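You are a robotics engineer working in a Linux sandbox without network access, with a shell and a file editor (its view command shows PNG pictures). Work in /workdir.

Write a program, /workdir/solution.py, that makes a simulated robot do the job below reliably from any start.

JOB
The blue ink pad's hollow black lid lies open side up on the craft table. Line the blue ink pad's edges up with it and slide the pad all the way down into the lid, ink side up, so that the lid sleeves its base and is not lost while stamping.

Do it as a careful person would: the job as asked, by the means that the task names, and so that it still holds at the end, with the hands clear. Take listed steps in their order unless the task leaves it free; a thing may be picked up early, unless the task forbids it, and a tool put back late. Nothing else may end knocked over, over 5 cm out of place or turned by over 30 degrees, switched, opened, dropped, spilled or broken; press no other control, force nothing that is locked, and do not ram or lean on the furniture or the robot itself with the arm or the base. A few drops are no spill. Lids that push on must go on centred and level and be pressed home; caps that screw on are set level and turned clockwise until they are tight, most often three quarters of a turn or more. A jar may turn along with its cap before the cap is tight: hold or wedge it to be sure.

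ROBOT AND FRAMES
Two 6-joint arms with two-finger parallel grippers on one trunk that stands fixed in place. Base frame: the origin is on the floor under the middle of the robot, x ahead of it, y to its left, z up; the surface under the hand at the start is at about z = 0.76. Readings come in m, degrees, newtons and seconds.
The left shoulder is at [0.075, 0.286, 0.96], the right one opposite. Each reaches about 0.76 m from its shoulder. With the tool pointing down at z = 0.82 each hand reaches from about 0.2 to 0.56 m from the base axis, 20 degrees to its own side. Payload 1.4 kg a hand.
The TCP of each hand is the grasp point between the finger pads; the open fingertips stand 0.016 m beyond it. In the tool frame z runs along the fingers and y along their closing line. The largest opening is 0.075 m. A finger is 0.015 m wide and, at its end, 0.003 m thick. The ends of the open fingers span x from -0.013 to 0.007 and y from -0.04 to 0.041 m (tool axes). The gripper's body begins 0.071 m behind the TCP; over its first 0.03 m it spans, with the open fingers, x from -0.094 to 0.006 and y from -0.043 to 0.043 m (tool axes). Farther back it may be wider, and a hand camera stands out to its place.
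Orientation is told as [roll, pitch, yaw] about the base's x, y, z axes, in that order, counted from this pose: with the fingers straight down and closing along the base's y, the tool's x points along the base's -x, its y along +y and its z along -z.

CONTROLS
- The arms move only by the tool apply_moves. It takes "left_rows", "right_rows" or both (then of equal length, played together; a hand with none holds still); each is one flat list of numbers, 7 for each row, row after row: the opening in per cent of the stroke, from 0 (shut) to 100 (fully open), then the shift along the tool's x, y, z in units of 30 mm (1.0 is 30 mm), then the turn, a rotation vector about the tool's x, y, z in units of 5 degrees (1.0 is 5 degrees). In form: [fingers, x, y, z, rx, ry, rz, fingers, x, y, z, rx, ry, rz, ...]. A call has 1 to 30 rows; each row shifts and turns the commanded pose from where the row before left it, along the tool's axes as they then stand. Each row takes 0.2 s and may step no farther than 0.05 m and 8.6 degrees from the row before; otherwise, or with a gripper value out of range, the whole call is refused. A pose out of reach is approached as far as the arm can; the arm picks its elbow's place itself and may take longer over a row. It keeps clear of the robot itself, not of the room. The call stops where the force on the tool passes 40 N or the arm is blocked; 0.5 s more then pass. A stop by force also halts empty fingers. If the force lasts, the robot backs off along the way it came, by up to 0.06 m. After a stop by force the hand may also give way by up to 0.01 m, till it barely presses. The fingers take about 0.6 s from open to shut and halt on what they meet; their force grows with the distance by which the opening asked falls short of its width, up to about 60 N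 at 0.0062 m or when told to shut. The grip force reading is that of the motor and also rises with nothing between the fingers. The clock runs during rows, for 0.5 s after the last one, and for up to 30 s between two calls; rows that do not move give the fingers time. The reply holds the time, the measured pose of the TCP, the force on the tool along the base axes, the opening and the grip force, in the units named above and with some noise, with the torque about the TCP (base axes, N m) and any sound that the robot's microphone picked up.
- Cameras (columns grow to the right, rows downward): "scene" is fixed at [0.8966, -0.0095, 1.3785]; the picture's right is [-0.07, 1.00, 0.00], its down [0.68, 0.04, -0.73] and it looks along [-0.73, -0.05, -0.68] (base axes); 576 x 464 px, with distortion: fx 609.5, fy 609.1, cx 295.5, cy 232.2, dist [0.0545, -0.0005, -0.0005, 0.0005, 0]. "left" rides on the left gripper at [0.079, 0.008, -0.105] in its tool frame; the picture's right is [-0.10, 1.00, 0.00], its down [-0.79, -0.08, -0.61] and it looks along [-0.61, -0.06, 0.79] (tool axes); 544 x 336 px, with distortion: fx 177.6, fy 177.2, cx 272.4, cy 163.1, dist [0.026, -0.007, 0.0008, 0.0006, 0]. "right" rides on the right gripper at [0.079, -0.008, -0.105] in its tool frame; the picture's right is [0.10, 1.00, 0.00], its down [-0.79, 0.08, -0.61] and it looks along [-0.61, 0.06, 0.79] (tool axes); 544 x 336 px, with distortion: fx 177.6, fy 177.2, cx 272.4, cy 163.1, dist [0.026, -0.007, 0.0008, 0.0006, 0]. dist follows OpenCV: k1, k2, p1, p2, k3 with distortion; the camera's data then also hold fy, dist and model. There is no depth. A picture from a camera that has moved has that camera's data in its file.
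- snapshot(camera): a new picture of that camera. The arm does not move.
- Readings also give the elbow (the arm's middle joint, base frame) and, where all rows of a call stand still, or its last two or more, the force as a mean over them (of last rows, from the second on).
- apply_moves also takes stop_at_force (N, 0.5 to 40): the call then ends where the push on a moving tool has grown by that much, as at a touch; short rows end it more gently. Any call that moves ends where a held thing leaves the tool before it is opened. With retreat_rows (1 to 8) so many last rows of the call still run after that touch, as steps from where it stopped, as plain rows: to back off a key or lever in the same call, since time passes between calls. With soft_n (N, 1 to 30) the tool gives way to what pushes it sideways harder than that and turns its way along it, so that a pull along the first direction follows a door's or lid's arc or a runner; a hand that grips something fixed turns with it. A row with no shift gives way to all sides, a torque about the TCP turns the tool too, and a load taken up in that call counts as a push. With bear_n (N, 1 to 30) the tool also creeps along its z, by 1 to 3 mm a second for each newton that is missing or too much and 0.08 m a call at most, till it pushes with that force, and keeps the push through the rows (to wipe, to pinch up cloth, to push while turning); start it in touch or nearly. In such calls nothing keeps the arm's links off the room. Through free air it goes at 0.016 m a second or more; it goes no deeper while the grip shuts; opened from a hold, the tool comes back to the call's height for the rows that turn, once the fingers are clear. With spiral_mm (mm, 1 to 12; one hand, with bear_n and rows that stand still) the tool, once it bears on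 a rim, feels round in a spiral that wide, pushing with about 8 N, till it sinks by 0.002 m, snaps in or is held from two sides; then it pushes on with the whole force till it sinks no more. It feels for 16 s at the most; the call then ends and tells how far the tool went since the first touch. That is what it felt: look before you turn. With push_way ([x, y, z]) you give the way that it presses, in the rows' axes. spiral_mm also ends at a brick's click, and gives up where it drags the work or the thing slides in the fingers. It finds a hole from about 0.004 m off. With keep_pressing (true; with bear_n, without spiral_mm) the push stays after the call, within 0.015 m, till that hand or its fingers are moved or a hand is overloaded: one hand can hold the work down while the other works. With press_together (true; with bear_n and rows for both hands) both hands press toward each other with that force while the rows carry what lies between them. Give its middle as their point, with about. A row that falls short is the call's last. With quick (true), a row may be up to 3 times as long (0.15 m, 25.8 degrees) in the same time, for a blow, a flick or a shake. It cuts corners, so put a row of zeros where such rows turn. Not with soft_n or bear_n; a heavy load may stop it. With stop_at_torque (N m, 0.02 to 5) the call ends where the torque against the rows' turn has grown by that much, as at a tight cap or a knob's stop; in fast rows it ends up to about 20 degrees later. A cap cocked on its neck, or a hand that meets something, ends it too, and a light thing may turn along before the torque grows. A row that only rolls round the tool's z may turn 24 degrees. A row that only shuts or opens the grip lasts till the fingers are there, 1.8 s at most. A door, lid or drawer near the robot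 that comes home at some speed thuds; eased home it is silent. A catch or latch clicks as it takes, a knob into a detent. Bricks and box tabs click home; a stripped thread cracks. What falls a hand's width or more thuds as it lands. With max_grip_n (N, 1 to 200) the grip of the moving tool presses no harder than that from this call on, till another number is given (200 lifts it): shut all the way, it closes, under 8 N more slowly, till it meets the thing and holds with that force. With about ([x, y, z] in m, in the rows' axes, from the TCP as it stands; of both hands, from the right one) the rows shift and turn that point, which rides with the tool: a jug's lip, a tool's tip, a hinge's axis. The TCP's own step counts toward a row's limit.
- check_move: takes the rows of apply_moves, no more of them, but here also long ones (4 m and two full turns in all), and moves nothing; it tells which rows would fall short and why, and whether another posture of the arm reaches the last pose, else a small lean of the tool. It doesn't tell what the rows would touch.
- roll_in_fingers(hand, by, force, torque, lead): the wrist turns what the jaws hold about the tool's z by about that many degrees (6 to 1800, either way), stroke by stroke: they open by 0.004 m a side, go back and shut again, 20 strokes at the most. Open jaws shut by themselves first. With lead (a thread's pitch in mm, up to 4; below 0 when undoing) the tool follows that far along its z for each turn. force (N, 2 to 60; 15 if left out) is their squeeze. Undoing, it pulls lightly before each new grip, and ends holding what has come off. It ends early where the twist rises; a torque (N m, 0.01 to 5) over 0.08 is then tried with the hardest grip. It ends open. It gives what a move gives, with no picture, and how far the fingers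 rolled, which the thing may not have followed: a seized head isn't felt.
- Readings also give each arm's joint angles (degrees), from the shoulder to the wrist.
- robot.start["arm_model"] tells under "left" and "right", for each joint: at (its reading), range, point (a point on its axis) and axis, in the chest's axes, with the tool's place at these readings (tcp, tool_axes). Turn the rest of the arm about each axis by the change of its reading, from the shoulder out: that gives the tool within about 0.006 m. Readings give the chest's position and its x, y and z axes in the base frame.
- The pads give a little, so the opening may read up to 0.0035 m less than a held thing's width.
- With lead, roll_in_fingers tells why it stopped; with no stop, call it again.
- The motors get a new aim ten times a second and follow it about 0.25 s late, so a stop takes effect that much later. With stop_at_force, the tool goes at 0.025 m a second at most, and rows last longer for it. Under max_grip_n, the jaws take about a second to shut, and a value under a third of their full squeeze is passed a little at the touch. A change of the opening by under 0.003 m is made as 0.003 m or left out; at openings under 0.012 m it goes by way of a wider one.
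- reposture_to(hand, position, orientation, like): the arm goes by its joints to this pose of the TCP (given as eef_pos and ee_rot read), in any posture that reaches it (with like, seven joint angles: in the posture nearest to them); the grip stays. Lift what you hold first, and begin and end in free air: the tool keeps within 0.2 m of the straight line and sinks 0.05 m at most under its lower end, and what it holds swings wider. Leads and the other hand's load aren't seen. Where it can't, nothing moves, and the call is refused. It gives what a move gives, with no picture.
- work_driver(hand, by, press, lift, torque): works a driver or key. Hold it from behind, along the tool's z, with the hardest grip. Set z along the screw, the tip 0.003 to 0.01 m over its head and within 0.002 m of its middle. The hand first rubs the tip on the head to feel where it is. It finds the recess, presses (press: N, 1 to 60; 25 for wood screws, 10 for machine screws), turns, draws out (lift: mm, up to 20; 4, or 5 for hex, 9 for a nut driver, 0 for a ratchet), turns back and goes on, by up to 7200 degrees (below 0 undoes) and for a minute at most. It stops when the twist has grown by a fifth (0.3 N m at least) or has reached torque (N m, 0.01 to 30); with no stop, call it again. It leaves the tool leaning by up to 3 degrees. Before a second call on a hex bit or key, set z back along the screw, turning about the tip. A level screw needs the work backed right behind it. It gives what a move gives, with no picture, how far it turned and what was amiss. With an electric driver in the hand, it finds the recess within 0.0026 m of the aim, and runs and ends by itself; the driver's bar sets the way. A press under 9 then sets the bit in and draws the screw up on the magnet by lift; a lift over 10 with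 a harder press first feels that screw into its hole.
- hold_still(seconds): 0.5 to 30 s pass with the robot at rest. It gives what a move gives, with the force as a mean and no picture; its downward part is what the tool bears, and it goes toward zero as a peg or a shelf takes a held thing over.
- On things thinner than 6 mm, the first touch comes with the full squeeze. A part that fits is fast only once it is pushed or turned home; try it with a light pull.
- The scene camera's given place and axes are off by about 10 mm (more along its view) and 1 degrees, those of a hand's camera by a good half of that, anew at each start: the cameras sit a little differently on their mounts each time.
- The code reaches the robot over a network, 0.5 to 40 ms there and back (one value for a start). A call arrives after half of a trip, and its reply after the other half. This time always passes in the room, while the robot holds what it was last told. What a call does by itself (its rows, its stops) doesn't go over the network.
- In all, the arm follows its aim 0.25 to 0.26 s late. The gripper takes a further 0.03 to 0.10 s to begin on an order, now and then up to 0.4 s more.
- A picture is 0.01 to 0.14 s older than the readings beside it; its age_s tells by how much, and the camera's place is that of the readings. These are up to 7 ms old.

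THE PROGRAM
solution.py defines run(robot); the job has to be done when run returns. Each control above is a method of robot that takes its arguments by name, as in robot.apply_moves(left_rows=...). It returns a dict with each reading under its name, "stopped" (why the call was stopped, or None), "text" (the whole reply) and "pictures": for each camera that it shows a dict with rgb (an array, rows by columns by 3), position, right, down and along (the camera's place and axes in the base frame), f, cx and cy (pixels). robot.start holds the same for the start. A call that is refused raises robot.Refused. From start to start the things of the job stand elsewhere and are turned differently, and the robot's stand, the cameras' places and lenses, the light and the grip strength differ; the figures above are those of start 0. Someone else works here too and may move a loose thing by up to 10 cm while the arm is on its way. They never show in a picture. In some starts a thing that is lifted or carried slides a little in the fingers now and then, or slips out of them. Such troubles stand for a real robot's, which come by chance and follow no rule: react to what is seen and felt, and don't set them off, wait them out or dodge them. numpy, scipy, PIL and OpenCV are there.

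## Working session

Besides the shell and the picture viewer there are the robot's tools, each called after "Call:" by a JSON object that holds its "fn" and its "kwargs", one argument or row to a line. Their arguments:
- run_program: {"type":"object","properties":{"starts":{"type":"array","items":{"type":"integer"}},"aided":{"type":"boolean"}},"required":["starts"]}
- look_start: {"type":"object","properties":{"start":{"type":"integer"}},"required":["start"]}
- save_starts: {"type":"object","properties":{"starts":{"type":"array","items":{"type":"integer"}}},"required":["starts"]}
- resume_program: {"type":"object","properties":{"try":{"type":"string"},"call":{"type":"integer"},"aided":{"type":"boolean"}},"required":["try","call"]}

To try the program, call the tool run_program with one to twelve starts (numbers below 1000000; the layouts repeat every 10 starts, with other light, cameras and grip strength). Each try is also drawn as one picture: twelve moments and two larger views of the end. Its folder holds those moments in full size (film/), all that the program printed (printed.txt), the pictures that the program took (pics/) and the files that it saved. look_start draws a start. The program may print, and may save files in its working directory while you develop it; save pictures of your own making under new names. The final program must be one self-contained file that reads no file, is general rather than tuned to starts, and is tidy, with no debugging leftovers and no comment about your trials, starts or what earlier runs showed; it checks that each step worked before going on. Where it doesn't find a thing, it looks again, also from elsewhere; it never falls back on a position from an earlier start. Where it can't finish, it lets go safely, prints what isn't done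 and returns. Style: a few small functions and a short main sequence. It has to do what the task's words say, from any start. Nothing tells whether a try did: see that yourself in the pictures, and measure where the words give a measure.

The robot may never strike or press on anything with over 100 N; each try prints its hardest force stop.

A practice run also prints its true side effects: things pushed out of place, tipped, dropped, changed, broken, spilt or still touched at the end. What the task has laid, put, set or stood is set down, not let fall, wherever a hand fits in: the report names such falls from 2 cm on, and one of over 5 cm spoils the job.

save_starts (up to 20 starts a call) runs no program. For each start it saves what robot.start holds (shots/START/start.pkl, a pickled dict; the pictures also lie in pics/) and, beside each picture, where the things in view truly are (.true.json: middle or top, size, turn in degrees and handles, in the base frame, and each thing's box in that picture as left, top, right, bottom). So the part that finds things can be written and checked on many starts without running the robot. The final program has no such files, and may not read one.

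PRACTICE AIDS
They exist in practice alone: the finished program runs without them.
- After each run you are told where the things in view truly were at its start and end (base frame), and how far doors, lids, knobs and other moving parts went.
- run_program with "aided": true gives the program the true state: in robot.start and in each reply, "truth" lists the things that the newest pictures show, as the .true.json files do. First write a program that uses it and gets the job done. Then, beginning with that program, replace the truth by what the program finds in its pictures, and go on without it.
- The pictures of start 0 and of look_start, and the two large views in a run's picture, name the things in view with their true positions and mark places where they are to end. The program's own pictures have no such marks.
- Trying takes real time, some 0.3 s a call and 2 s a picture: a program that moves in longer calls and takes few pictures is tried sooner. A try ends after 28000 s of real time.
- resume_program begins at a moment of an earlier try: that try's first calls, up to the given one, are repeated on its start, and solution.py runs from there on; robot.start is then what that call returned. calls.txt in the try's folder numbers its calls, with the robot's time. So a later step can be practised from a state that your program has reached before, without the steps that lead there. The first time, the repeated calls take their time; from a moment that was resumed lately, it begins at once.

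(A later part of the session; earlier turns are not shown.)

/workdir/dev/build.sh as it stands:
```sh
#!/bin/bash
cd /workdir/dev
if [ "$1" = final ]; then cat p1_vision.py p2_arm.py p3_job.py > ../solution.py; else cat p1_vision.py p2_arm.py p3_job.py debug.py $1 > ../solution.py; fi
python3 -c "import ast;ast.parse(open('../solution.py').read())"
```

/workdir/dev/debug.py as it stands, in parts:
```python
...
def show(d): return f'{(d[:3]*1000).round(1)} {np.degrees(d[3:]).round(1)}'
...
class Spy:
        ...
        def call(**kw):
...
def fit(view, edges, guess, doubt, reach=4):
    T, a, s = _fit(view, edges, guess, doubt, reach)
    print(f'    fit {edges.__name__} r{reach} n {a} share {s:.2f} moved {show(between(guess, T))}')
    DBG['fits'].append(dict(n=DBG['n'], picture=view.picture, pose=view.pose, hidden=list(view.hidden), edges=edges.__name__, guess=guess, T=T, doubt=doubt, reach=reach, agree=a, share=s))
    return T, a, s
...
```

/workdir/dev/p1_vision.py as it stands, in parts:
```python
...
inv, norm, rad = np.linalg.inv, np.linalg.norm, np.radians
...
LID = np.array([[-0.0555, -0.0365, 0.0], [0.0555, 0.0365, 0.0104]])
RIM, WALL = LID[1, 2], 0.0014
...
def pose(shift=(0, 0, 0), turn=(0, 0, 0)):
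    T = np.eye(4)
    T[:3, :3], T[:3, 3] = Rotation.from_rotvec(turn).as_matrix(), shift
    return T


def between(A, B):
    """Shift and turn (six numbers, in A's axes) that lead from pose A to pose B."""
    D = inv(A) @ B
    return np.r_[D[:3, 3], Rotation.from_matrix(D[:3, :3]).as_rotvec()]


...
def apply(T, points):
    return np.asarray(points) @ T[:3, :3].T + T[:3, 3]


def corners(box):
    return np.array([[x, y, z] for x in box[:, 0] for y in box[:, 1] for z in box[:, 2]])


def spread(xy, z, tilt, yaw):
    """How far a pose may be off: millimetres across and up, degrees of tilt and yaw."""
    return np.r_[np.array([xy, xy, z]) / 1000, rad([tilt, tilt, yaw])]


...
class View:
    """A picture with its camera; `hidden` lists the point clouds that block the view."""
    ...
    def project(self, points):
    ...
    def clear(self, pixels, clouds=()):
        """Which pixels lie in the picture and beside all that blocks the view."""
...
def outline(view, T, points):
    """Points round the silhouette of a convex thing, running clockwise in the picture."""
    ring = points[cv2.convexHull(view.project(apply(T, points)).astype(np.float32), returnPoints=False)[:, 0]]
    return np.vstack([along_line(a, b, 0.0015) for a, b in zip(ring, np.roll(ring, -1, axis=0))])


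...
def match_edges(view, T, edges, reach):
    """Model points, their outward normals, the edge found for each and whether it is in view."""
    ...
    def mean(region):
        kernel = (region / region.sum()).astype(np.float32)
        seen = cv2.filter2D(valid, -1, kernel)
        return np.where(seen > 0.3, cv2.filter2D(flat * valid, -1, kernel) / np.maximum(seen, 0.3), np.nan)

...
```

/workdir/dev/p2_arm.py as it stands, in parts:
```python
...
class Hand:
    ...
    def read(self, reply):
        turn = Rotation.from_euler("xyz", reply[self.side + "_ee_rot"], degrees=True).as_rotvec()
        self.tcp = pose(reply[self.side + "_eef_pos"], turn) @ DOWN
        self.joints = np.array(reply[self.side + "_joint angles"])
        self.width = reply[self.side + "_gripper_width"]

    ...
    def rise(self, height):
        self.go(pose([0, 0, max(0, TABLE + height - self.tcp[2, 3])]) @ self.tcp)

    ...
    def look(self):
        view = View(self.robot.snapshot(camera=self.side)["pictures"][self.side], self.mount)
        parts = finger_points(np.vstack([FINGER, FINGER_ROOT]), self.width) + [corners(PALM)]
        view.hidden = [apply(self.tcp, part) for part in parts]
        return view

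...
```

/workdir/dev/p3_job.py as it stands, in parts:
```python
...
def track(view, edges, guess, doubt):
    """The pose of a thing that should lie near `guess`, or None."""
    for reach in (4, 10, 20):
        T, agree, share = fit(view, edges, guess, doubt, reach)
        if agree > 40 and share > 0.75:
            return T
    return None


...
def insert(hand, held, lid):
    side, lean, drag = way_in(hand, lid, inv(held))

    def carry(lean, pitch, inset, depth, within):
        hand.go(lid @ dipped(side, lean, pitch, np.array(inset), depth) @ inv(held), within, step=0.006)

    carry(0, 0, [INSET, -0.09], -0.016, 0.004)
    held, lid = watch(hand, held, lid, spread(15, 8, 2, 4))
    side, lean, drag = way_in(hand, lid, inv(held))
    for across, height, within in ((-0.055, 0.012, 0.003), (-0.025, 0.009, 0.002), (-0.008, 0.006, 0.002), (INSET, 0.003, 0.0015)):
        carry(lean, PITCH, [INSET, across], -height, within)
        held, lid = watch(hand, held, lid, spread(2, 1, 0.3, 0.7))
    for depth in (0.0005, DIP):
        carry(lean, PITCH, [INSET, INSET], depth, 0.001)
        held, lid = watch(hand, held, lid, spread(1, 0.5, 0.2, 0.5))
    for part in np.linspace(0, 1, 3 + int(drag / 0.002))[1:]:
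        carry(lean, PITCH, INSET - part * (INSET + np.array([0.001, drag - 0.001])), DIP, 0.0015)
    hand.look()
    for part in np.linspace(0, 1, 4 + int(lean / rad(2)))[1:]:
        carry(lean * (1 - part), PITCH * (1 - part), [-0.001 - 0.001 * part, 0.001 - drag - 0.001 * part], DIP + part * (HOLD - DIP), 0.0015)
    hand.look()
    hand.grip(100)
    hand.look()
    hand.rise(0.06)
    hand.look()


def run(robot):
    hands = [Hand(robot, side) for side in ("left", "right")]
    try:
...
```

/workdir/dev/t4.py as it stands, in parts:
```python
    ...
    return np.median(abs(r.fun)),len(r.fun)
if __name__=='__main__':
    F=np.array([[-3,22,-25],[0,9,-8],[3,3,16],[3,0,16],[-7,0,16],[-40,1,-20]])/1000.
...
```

```bash
cd /workdir/dev && cat > ov.py <<'E'
"""usage: ov.py run call[,call..] [scale] -> ../v.png"""
import sys,pickle
for f in('p1_vision.py',):exec(open('/workdir/dev/'+f).read())
def mk(f):
    v=View(f['picture']);v.pose=f['pose'];v.eye=v.pose[:3,3];v.hidden=f['hidden'];return v
def overlay(fs,S=3,crop=True):
    im=cv2.resize(fs[0]['picture']['rgb'][...,::-1],None,fx=S,fy=S,interpolation=cv2.INTER_CUBIC);allp=[]
    im=(255*(im/255.)**0.75).astype(np.uint8)
    for f in {f['edges']:f for f in fs}.values():
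        v=mk(f);E=globals()[f['edges']]
        for image,line,behind in E(v,f['T']):
            px=v.project(apply(f['T'],line[:,:3]));sh=v.clear(px,behind);allp.append(px)
            for p,k in zip(px,sh): cv2.circle(im,tuple(((p+.5)*S*16-8).astype(int)),12,(0,0,255) if k else (160,160,0),-1,cv2.LINE_AA,4)
        pts,out,found,sh=match_edges(v,f['T'],E,2)
        e=((v.project(apply(f['T'],pts))-found)*out).sum(1)
        for p in found[abs(e)<.7]: cv2.circle(im,tuple(((p+.5)*S*16-8).astype(int)),12,(0,255,0),-1,cv2.LINE_AA,4)
    if crop:
        c=np.vstack(allp).mean(0);h,w=fs[0]['picture']['rgb'].shape[:2]
        x=int(np.clip(c[0]-125,0,w-250));y=int(np.clip(c[1]-105,0,h-210));im=im[y*S:(y+210)*S,x*S:(x+250)*S].copy()
    cv2.putText(im,str(fs[0]['n']),(5,20),0,.7,(0,0,255),2);return im
if __name__=='__main__':
    F=pickle.load(open(f'/workdir/runs/{sys.argv[1]}/fits.pkl','rb'));S=int(sys.argv[3]) if len(sys.argv)>3 else 3
    ims=[overlay([f for f in F if f['n']==int(n)],S,len(sys.argv)<5) for n in sys.argv[2].split(',')]
    cols=min(len(ims),2 if S>2 or len(sys.argv)>4 else 3)
    while len(ims)%cols:ims.append(ims[0]*0)
    cv2.imwrite('/workdir/v.png',np.vstack([np.hstack(ims[k:k+cols]) for k in range(0,len(ims),cols)]))
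E
cd ..; cat runs/005_start26/printed.txt | cut -c1-190 | head -75; python3 dev/ov.py 005_start20 36,42
```

```text
#1 t 0.7 go left [0.3511 0.1797 0.9623] x1 err [-0.1  0.   0. ] [ 0. -0. -0.] F [0.2, -0.2, 0.2] w 0.075 elbow 87.3
#2 t 2.9 go left [0.28 0.4  0.98] x1 err [-1.6 -1.1  2.1] [-0.2  0.3  0. ] F [0.5, -1.1, -1.4] w 0.075 elbow 102.4
#3 t 3.6 go right [ 0.3223 -0.0876  0.9622] x1 err [ 0. -0. -0.] [-0. -0.  0.] F [0.4, 0.0, -1.1] w 0.075 elbow 81.8
#4 t 6.3 go right [ 0.28 -0.4   0.98] x1 err [1.3 0.9 1.7] [0.7 0.  0.1] F [-0.6, 0.5, -1.1] w 0.075 elbow 103.4
  #5 snap scene ink pad: [0.375, -0.007, 0.767] yaw -135.0 tilt 0 z [0.76, 0.774] ink pad lid: [0.495, 0.085, 0.765] yaw -105.0 tilt 0 z [0.76, 0.77]
    fit pad_edges r10 n 347 share 1.00 moved [13.7 -5.   9.6] [-0.   1.3 -0. ]
    fit lid_edges r10 n 256 share 1.00 moved [ 4.3 -2.7  8.6] [0.2 0.5 7.2]
#6 t 13.7 go left [ 0.3706 -0.0075  0.8605] x1 err [-1.5  1.6 -5.7] [ 0.7 -0.2 -0.1] F [-5.8, 5.3, 0.0] w 0.075 elbow 76.7
  #7 snap left ink pad: [0.375, -0.007, 0.767] yaw -135.0 tilt 0 z [0.76, 0.774] ink pad lid: [0.495, 0.085, 0.765] yaw -105.0 tilt 0 z [0.76, 0.77]
    fit finger_edges r20 n 161 share 0.94 moved [ 4.5  2.7 -4.3] [-0.5  0.2  0.6]
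    fit finger_edges r14 n 161 share 0.94 moved [ 4.5  2.7 -4.3] [-0.5  0.2  0.6]
    fit finger_edges r7 n 161 share 0.94 moved [ 4.5  2.7 -4.3] [-0.5  0.2  0.6]
  #8 snap left ink pad: [0.375, -0.007, 0.767] yaw -135.0 tilt 0 z [0.76, 0.774] ink pad lid: [0.495, 0.085, 0.765] yaw -105.0 tilt 0 z [0.76, 0.77]
    fit pad_edges r4 n 414 share 1.00 moved [ 0.8 -8.7 -9.5] [-2.2 -3.1 -2.6]
#9 t 16.0 go left [ 0.3738 -0.0131  0.8209] x1 err [-0.1 -1.8 -2.9] [ 0.3  0.4 -0.5] F [-2.2, 2.6, 2.0] w 0.075 elbow 80.8
  #10 snap left ink pad: [0.375, -0.007, 0.767] yaw -135.0 tilt 0 z [0.76, 0.774] ink pad lid: [0.495, 0.085, 0.765] yaw -105.0 tilt 0 z [0.76, 0.77]
    fit pad_edges r4 n 412 share 1.00 moved [-1.5  0.2  0.7] [-0.1 -0.3  0. ]
#11 t 17.3 go left [ 0.3731 -0.0143  0.8036] x1 err [ 0.2 -0.8 -1.1] [-0.3  0.3 -0.1] F [3.2, -2.2, 1.2] w 0.075 elbow 82.1
  #12 snap left ink pad: [0.375, -0.007, 0.767] yaw -135.0 tilt 0 z [0.76, 0.774] ink pad lid: [0.495, 0.085, 0.765] yaw -105.0 tilt 0 z [0.76, 0.77]
    fit pad_edges r4 n 414 share 1.00 moved [-1.   0.6  0.7] [ 0.6 -0.3 -0. ]
#13 t 18.3 go left [ 0.3726 -0.015   0.7943] x1 err [ 0.5  0.1 -1.2] [ 0.4 -0.1  0.3] F [-1.1, 1.9, 2.5] w 0.075 elbow 83.1
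  #14 snap left ink pad: [0.375, -0.007, 0.767] yaw -135.0 tilt 0 z [0.76, 0.774] ink pad lid: [0.495, 0.085, 0.765] yaw -105.0 tilt 0 z [0.76, 0.77]
    fit pad_edges r4 n 411 share 0.99 moved [-0.5 -0.1 -0.3] [ 0.1 -0.   0. ]
#17 t 20.8 go left [ 0.3727 -0.0153  0.788 ] x3 err [ 0.7 -1.   0.5] [0.2 0.2 0.2] F [-7.5, 6.1, 1.5] w 0.075 elbow 82.5
  #18 snap left ink pad: [0.375, -0.007, 0.767] yaw -135.0 tilt 0 z [0.76, 0.774] ink pad lid: [0.495, 0.085, 0.765] yaw -105.0 tilt 0 z [0.76, 0.77]
    fit pad_edges r4 n 399 share 0.96 moved [-0.2  0.2  0.4] [0.1 0.1 0. ]
#20 t 22.4 go left [ 0.3727 -0.0153  0.7843] x2 err [-0.  -1.  -0.3] [ 0.1 -0.1 -0.2] F [-1.0, 0.8, 1.5] w 0.075 elbow 82.6
  #21 snap left ink pad: [0.375, -0.007, 0.767] yaw -135.0 tilt 0 z [0.76, 0.774] ink pad lid: [0.495, 0.085, 0.765] yaw -105.0 tilt 0 z [0.76, 0.77]
    fit pad_edges r4 n 384 share 0.93 moved [0.5 0.1 0.1] [-0.2 -0.   0. ]
#22 t 23.2 go left [ 0.373  -0.0148  0.7825] x1 err [-0.1 -0.2 -0.6] [-0.2  0.1  0.1] F [0.8, -0.1, 2.9] w 0.075 elbow 82.9
  #23 snap left ink pad: [0.375, -0.007, 0.767] yaw -135.0 tilt 0 z [0.76, 0.774] ink pad lid: [0.495, 0.085, 0.765] yaw -105.0 tilt 0 z [0.76, 0.77]
    fit pad_edges r4 n 382 share 0.92 moved [ 0.6  0.3 -0.4] [-0.  0.  0.]
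grip 0 0.0672 27.3
#26 t 27.4 go left [ 0.3712 -0.0146  0.8046] x2 err [-0.6 -1.1 -2.4] [ 0.3 -0.2  0. ] F [1.2, 0.6, -1.9] w 0.0672 elbow 81.6
#27 t 32.3 go left [0.4143 0.1034 0.8109] x1 err [ 3.3 -1.7 -1.2] [ 0.  -0.1  0.3] F [4.0, -1.3, -1.9] w 0.0672 elbow 98.8
  #28 snap left ink pad: [0.415, 0.105, 0.797] yaw -106.0 tilt 1 z [0.788, 0.805] ink pad lid: [0.495, 0.085, 0.765] yaw -105.0 tilt 0 z [0.76, 0.77]
    fit ink_edges r4 n 186 share 0.91 moved [0.1 0.4 0.2] [ 0.  -0.1 -0.3]
    fit lid_edges r4 n 46 share 0.25 moved [ 2.  -0.  -4.8] [0.2 0.3 0.8]
    fit lid_edges r10 n 131 share 0.97 moved [ 2.  8. -5.] [ 1.4 -0.8  0.8]
#30 t 34.8 go left [0.44   0.0946 0.8093] x2 err [-0.8  0.1 -0.5] [ 0.1 -0.2 -0.2] F [-4.6, 2.7, 0.5] w 0.0672 elbow 94.3
  #31 snap left ink pad: [0.442, 0.103, 0.794] yaw -104.0 tilt 5 z [0.783, 0.806] ink pad lid: [0.495, 0.085, 0.765] yaw -105.0 tilt 0 z [0.76, 0.77]
    fit ink_edges r4 n 184 share 0.90 moved [ 0.1 -0.3 -0.1] [ 0.   0.1 -0. ]
    fit lid_edges r4 n 127 share 0.96 moved [-1.2  1.  -0.6] [ 0.  -0.1 -0.2]
#33 t 37.1 go left [0.4672 0.085  0.8066] x2 err [-0.3 -1.2 -0.3] [ 0.2 -0.1  0.1] F [-1.7, 0.3, -0.5] w 0.0672 elbow 83.6
  #34 snap left ink pad: [0.47, 0.091, 0.791] yaw -105.0 tilt 5 z [0.78, 0.803] ink pad lid: [0.495, 0.085, 0.765] yaw -105.0 tilt 0 z [0.76, 0.77]
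    fit ink_edges r4 n 187 share 0.91 moved [-0.1  0.3  0.3] [ 0. -0.  0.]
    fit lid_edges r4 n 60 share 0.54 moved [ 0.8  0.1 -0.1] [ 0.  -0.   0.2]
    fit lid_edges r10 n 105 share 0.96 moved [ 2.6  0.2 -0.1] [-0.   0.   0.2]
#35 t 38.2 go left [0.4845 0.0826 0.804 ] x1 err [-0.6  1.6  1. ] [-0.1 -0.2  0.2] F [-9.7, 3.3, 0.1] w 0.0672 elbow 78.4
  #36 snap left ink pad: [0.485, 0.09, 0.787] yaw -105.0 tilt 5 z [0.776, 0.799] ink pad lid: [0.495, 0.085, 0.765] yaw -105.0 tilt 0 z [0.76, 0.77]
    fit ink_edges r4 n 183 share 0.90 moved [-0.2 -0.1 -0.1] [ 0.   0.1 -0. ]
    fit lid_edges r4 n 108 share 1.00 moved [ 0.6 -0.2 -1.2] [ 0.  -0.   0.1]
#37 t 39.4 go left [0.4964 0.0799 0.8003] x1 err [ 0.2 -0.3 -0.7] [-0.3 -0.1  0. ] F [-7.1, 2.3, -0.3] w 0.0672 elbow 72.2
  #38 snap left ink pad: [0.498, 0.086, 0.785] yaw -105.0 tilt 4 z [0.774, 0.797] ink pad lid: [0.495, 0.085, 0.765] yaw -105.0 tilt 0 z [0.76, 0.77]
    fit ink_edges r4 n 178 share 0.87 moved [0.3 0.1 0.2] [ 0. -0.  0.]
    fit lid_edges r4 n 102 share 0.94 moved [ 0.4  0.2 -0.1] [-0.  0.  0.]
#46 t 45.2 go left [0.4965 0.0802 0.7965] x8 err [0.2 0.8 1.2] [-0.1 -0.1 -0. ] F [-2.3, 0.8, -1.1] w 0.0672 elbow 73.5
  #47 snap left ink pad: [0.498, 0.087, 0.779] yaw -105.0 tilt 5 z [0.768, 0.791] ink pad lid: [0.495, 0.085, 0.765] yaw -105.0 tilt 0 z [0.76, 0.77]
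    fit ink_edges r4 n 180 share 0.88 moved [-0.1  0.  -0.2] [ 0. -0. -0.]
    fit lid_edges r4 n 106 share 0.97 moved [-0.9  0.4  0.1] [-0.   0.  -0.1]
#48 t 45.9 go left [0.4961 0.0796 0.7937] x1 err [-0.8 -0.5  0.2] [ 0.3 -0.1  0.1] F [-6.7, 2.0, -0.9] w 0.0672 elbow 73.8
  #49 snap left ink pad: [0.498, 0.087, 0.778] yaw -105.0 tilt 5 z [0.766, 0.789] ink pad lid: [0.495, 0.085, 0.765] yaw -105.0 tilt 0 z [0.76, 0.771]
    fit ink_edges r4 n 183 share 0.89 moved [0.  0.  0.1] [ 0.   0.  -0.1]
    fit lid_edges r4 n 103 share 1.00 moved [ 0.3 -0.   0. ] [-0.  0.  0.]
#51 t 47.4 go left [0.4941 0.0788 0.7935] x2 err [-0.6 -1.  -0.1] [ 0.  -0.1  0. ] F [-2.0, 0.6, -0.6] w 0.0672 elbow 73.9
#55 t 50.4 go left [0.4921 0.0777 0.7934] x4 err [ 0.7  0.7 -0.9] [ 0.   0.3 -0. ] F [-2.5, 0.9, 0.3] w 0.0672 elbow 75.4
#56 t 51.1 go left [0.49   0.0766 0.7933] x1 err [-0.5 -1.  -0.9] [-0.1  0.1 -0. ] F [-7.3, 3.1, 0.4] w 0.0672 elbow 75.1
  #57 snap left ink pad: [0.493, 0.085, 0.779] yaw -105.0 tilt 4 z [0.767, 0.79] ink pad lid: [0.492, 0.085, 0.765] yaw -105.0 tilt 0 z [0.76, 0.77]
#58 t 51.9 go left [0.4902 0.0766 0.7921] x1 err [-0.7 -0.3  0.7] [ 0.2 -0.1 -0.2] F [-9.6, 2.6, -0.1] w 0.0672 elbow 74.7
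#60 t 53.3 go left [0.4904 0.0766 0.7909] x2 err [ 0.9 -0.  -0.2] [ 0.1  0.2 -0. ] F [-4.9, 2.0, -0.3] w 0.0672 elbow 73.3
#61 t 54.1 go left [0.4905 0.0766 0.7897] x1 err [ 0.5 -0.1 -0.9] [-0.3  0.3 -0. ] F [-7.9, 2.5, 0.8] w 0.0672 elbow 71.0
#62 t 54.8 go left [0.4907 0.0766 0.7885] x1 err [0.  0.1 0.4] [-0.  -0.   0.4] F [-10.7, 3.5, 0.6] w 0.0672 elbow 69.9
#63 t 55.5 go left [0.4908 0.0766 0.7872] x1 err [-0.  -0.1 -0.6] [ 0.2 -0.2  0.2] F [-6.1, 2.4, 0.6] w 0.0672 elbow 68.9
  #64 snap left ink pad: [0.492, 0.083, 0.772] yaw -105.0 tilt 0 z [0.765, 0.78] ink pad lid: [0.492, 0.083, 0.765] yaw -105.0 tilt 0 z [0.76, 0.77]
grip 100 0.075 0.0
```

View /workdir/v.png

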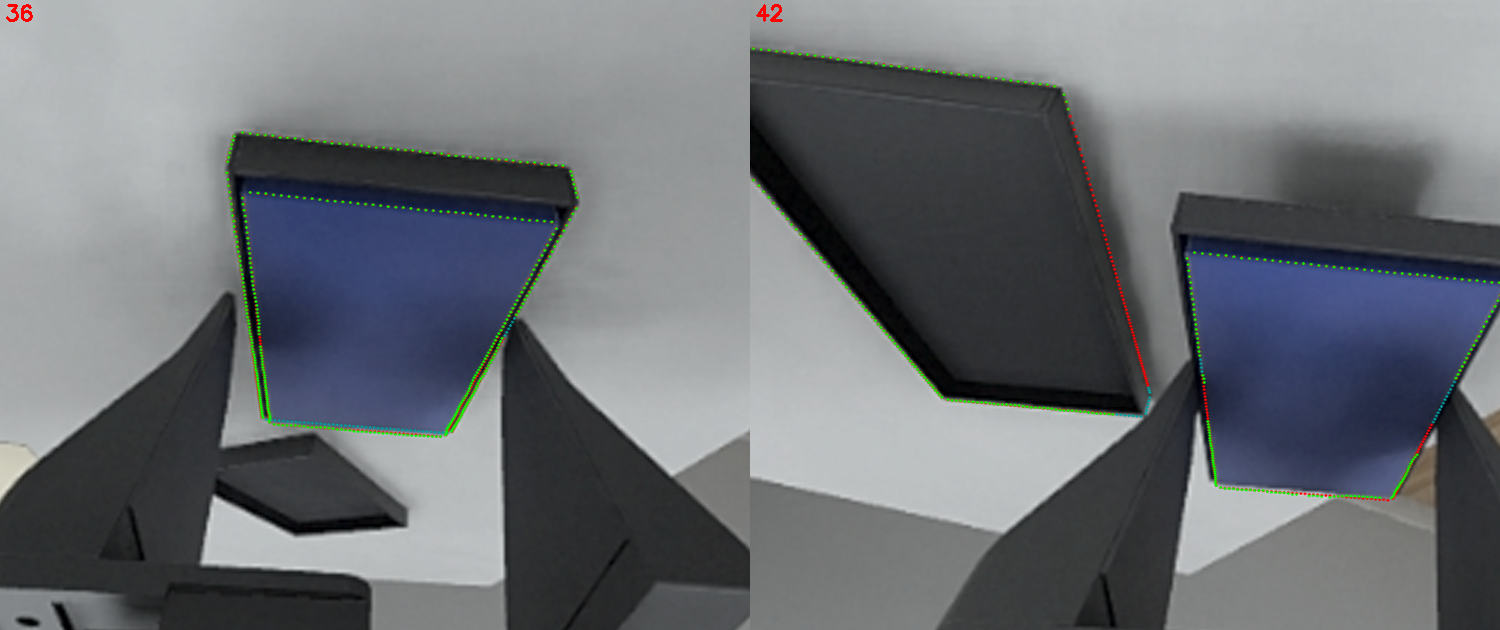

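```bash
cd /workdir && python3 - <<'E'
import sys;sys.argv=['x']
exec(open('dev/ov.py').read().split("if __name__")[0])
np.set_printoptions(suppress=True,linewidth=220)
F=pickle.load(open('runs/005_start20/fits.pkl','rb'));f=F[-1];v=mk(f);T=f['T']
line=outline(v,T,corners(LID));px=v.project(apply(T,line[:,:3]));ah=v.project(apply(T,line[:,:3]+1e-4*line[:,3:]))-px
out=ah[:,::-1]*[1,-1]/norm(ah,axis=1)[:,None]
g=f['picture']['rgb'][...,:2].mean(2)
for k in range(0,len(px),12):
    s=px[k]+np.arange(-4,9)[:,None]*out[k];print((line[k,:3]*1000).round(),map_coordinates(g,s.T[::-1],order=1).round().astype(int))
E
```

```text
[56. 36.  1.] [36 45 50 50 62 79 72 46 30 30 31 31 31]
[56. 26. 10.] [  3   3   2  29 107 161 168 166 167 167 169 172 173]
[56.  8. 10.] [  4   5   4  23  96 171 168 167 166 168 171 172 172]
[ 56. -10.  10.] [  5   5   1  27 123 164 165 165 167 169 171 172 173]
[ 56. -28.  10.] [  3   3   4  31 104 164 171 170 171 173 174 174 174]
[ 45. -36.  10.] [  3   3   2  22 101 155 161 160 162 163 165 166 168]
[ 27. -36.  10.] [  4   5   1  25  92 147 150 148 150 152 154 155 156]
[ 10. -36.  10.] [  3   4   3  21  88 138 146 145 146 147 149 150 151]
[ -8. -36.  10.] [  4   2   4  28  91 136 141 140 142 144 145 146 147]
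[-26. -36.  10.] [  3   2   2  27  90 138 139 137 139 140 141 142 143]
[-44. -36.  10.] [  2   1   8  35  84 132 135 134 135 137 139 141 140]
[-56. -36.   3.] [ 45  43  36  35  80 124 126 126 127 131 135 137 138]
[-56. -20.   0.] [ 37  36  34  38  68  98 100 103 111 116 120 124 128]
[-56.  -2.   0.] [ 39  38  33  30  75 103 106 111 119 125 128 130 133]
[-56.  16.   0.] [ 36  34  29  28  79 110 117 119 125 129 133 137 140]
[-56.  34.   0.] [ 33  33  32  32  76 123 126 128 134 145 147 150 152]
[-39.  36.   0.] [33 33 31 28 40 52 56 58 59 64 73 80 86]
[-21.  36.   0.] [29 28 27 24 28 33 35 37 42 47 56 70 80]
[-4. 36.  0.] [28 28 27 23 30 39 41 44 50 63 74 81 86]
[14. 36.  0.] [31 31 31 24 30 33 34 37 43 52 67 78 85]
[32. 36.  0.] [27 33 34 32 35 42 44 50 60 76 85 89 93]
[50. 36.  0.] [34 41 44 42 40 50 54 57 63 72 81 89 89]
```

View /workdir/runs/005_start26/film.png

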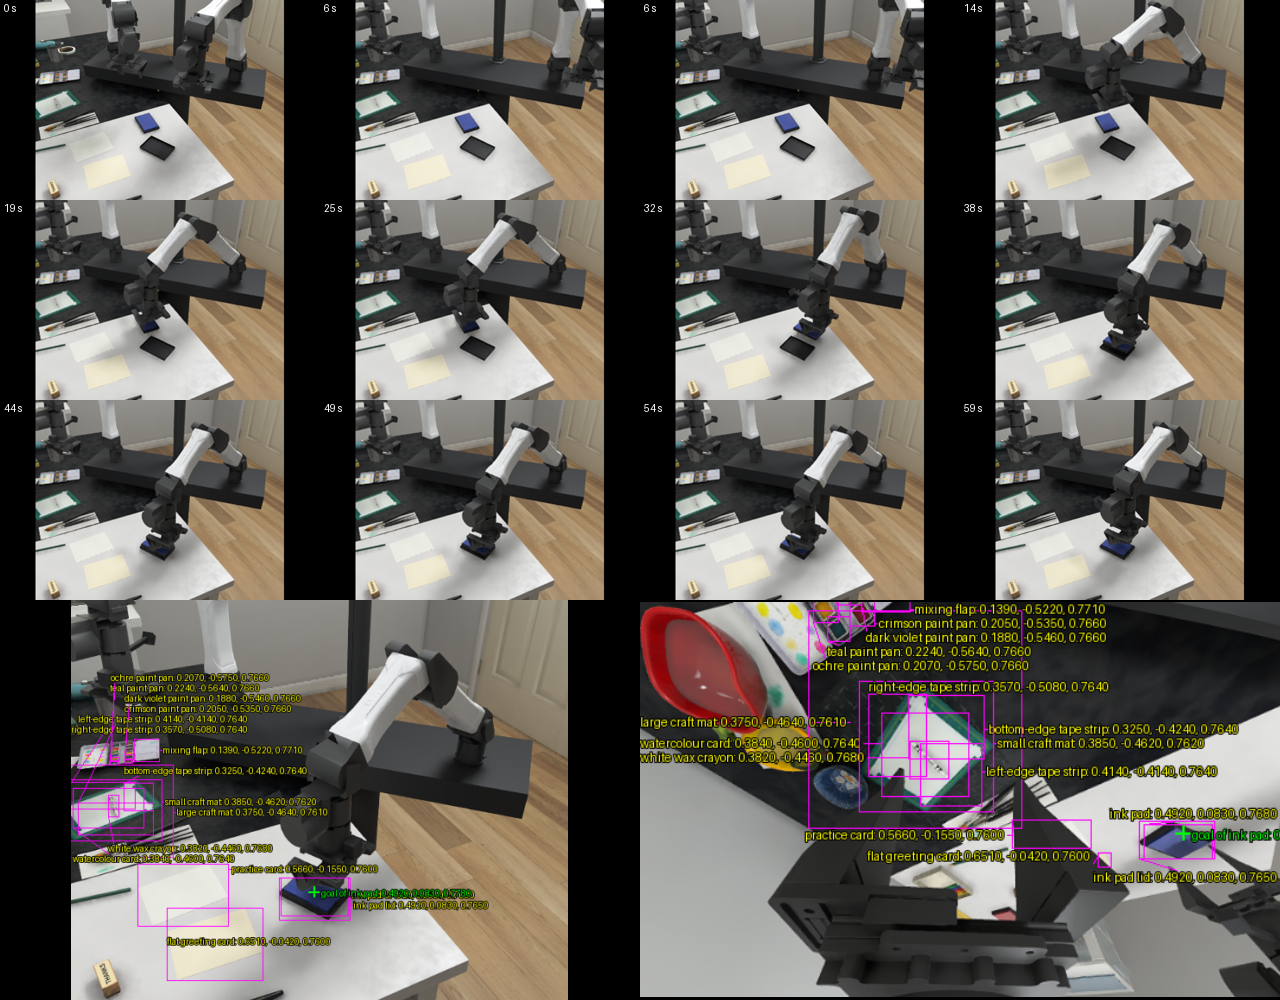

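```bash
cd /workdir/dev && python3 - <<'E'
s=open('p3_job.py').read()
s=s.replace('''    for reach in (4, 10, 20):
        T, agree, share = fit(view, edges, guess, doubt, reach)
        if agree > 40 and share > 0.75:
            return T
    return None
''','''    fits = []
    for reach in (4, 10, 20):
        fits.append(fit(view, edges, guess, doubt, reach))
        if fits[-1][2] > 0.85:
            break
    T, agree, share = max(fits, key=lambda result: result[2])
    return T if agree > 40 and share > 0.6 else None
''')
s=s.replace('''    hand.rise(0.06)
    hand.look()
''','''    hand.rise(0.06)
    view = hand.look()
    pad = track(view, ink_edges, lid @ pose([0, side * drag, WALL]), spread(3, 3, 1, 2))
    lid = track(view, lid_edges, lid @ pose([0, side * drag, 0]), spread(3, 3, 1, 2))
    print("END", show(between(lid, pad)))
''')
open('p3_job.py','w').write(s)
E
./build.sh
cat > sumry.py <<'E'
import sys,glob,re
for d in sorted(glob.glob(f'/workdir/runs/{sys.argv[1]}_*')):
    L=open(d+'/printed.txt').read().splitlines()
    print('==',d.split('/')[-1])
    last=[l for l in L if 'snap' in l]
    for l in L:
        if not(l.startswith('#') or l.startswith('  #') or l.startswith('    fit')): print('   ',l[:170])
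    if last:print('   ',last[-1][:190])
E
```

```text
(no output)
```

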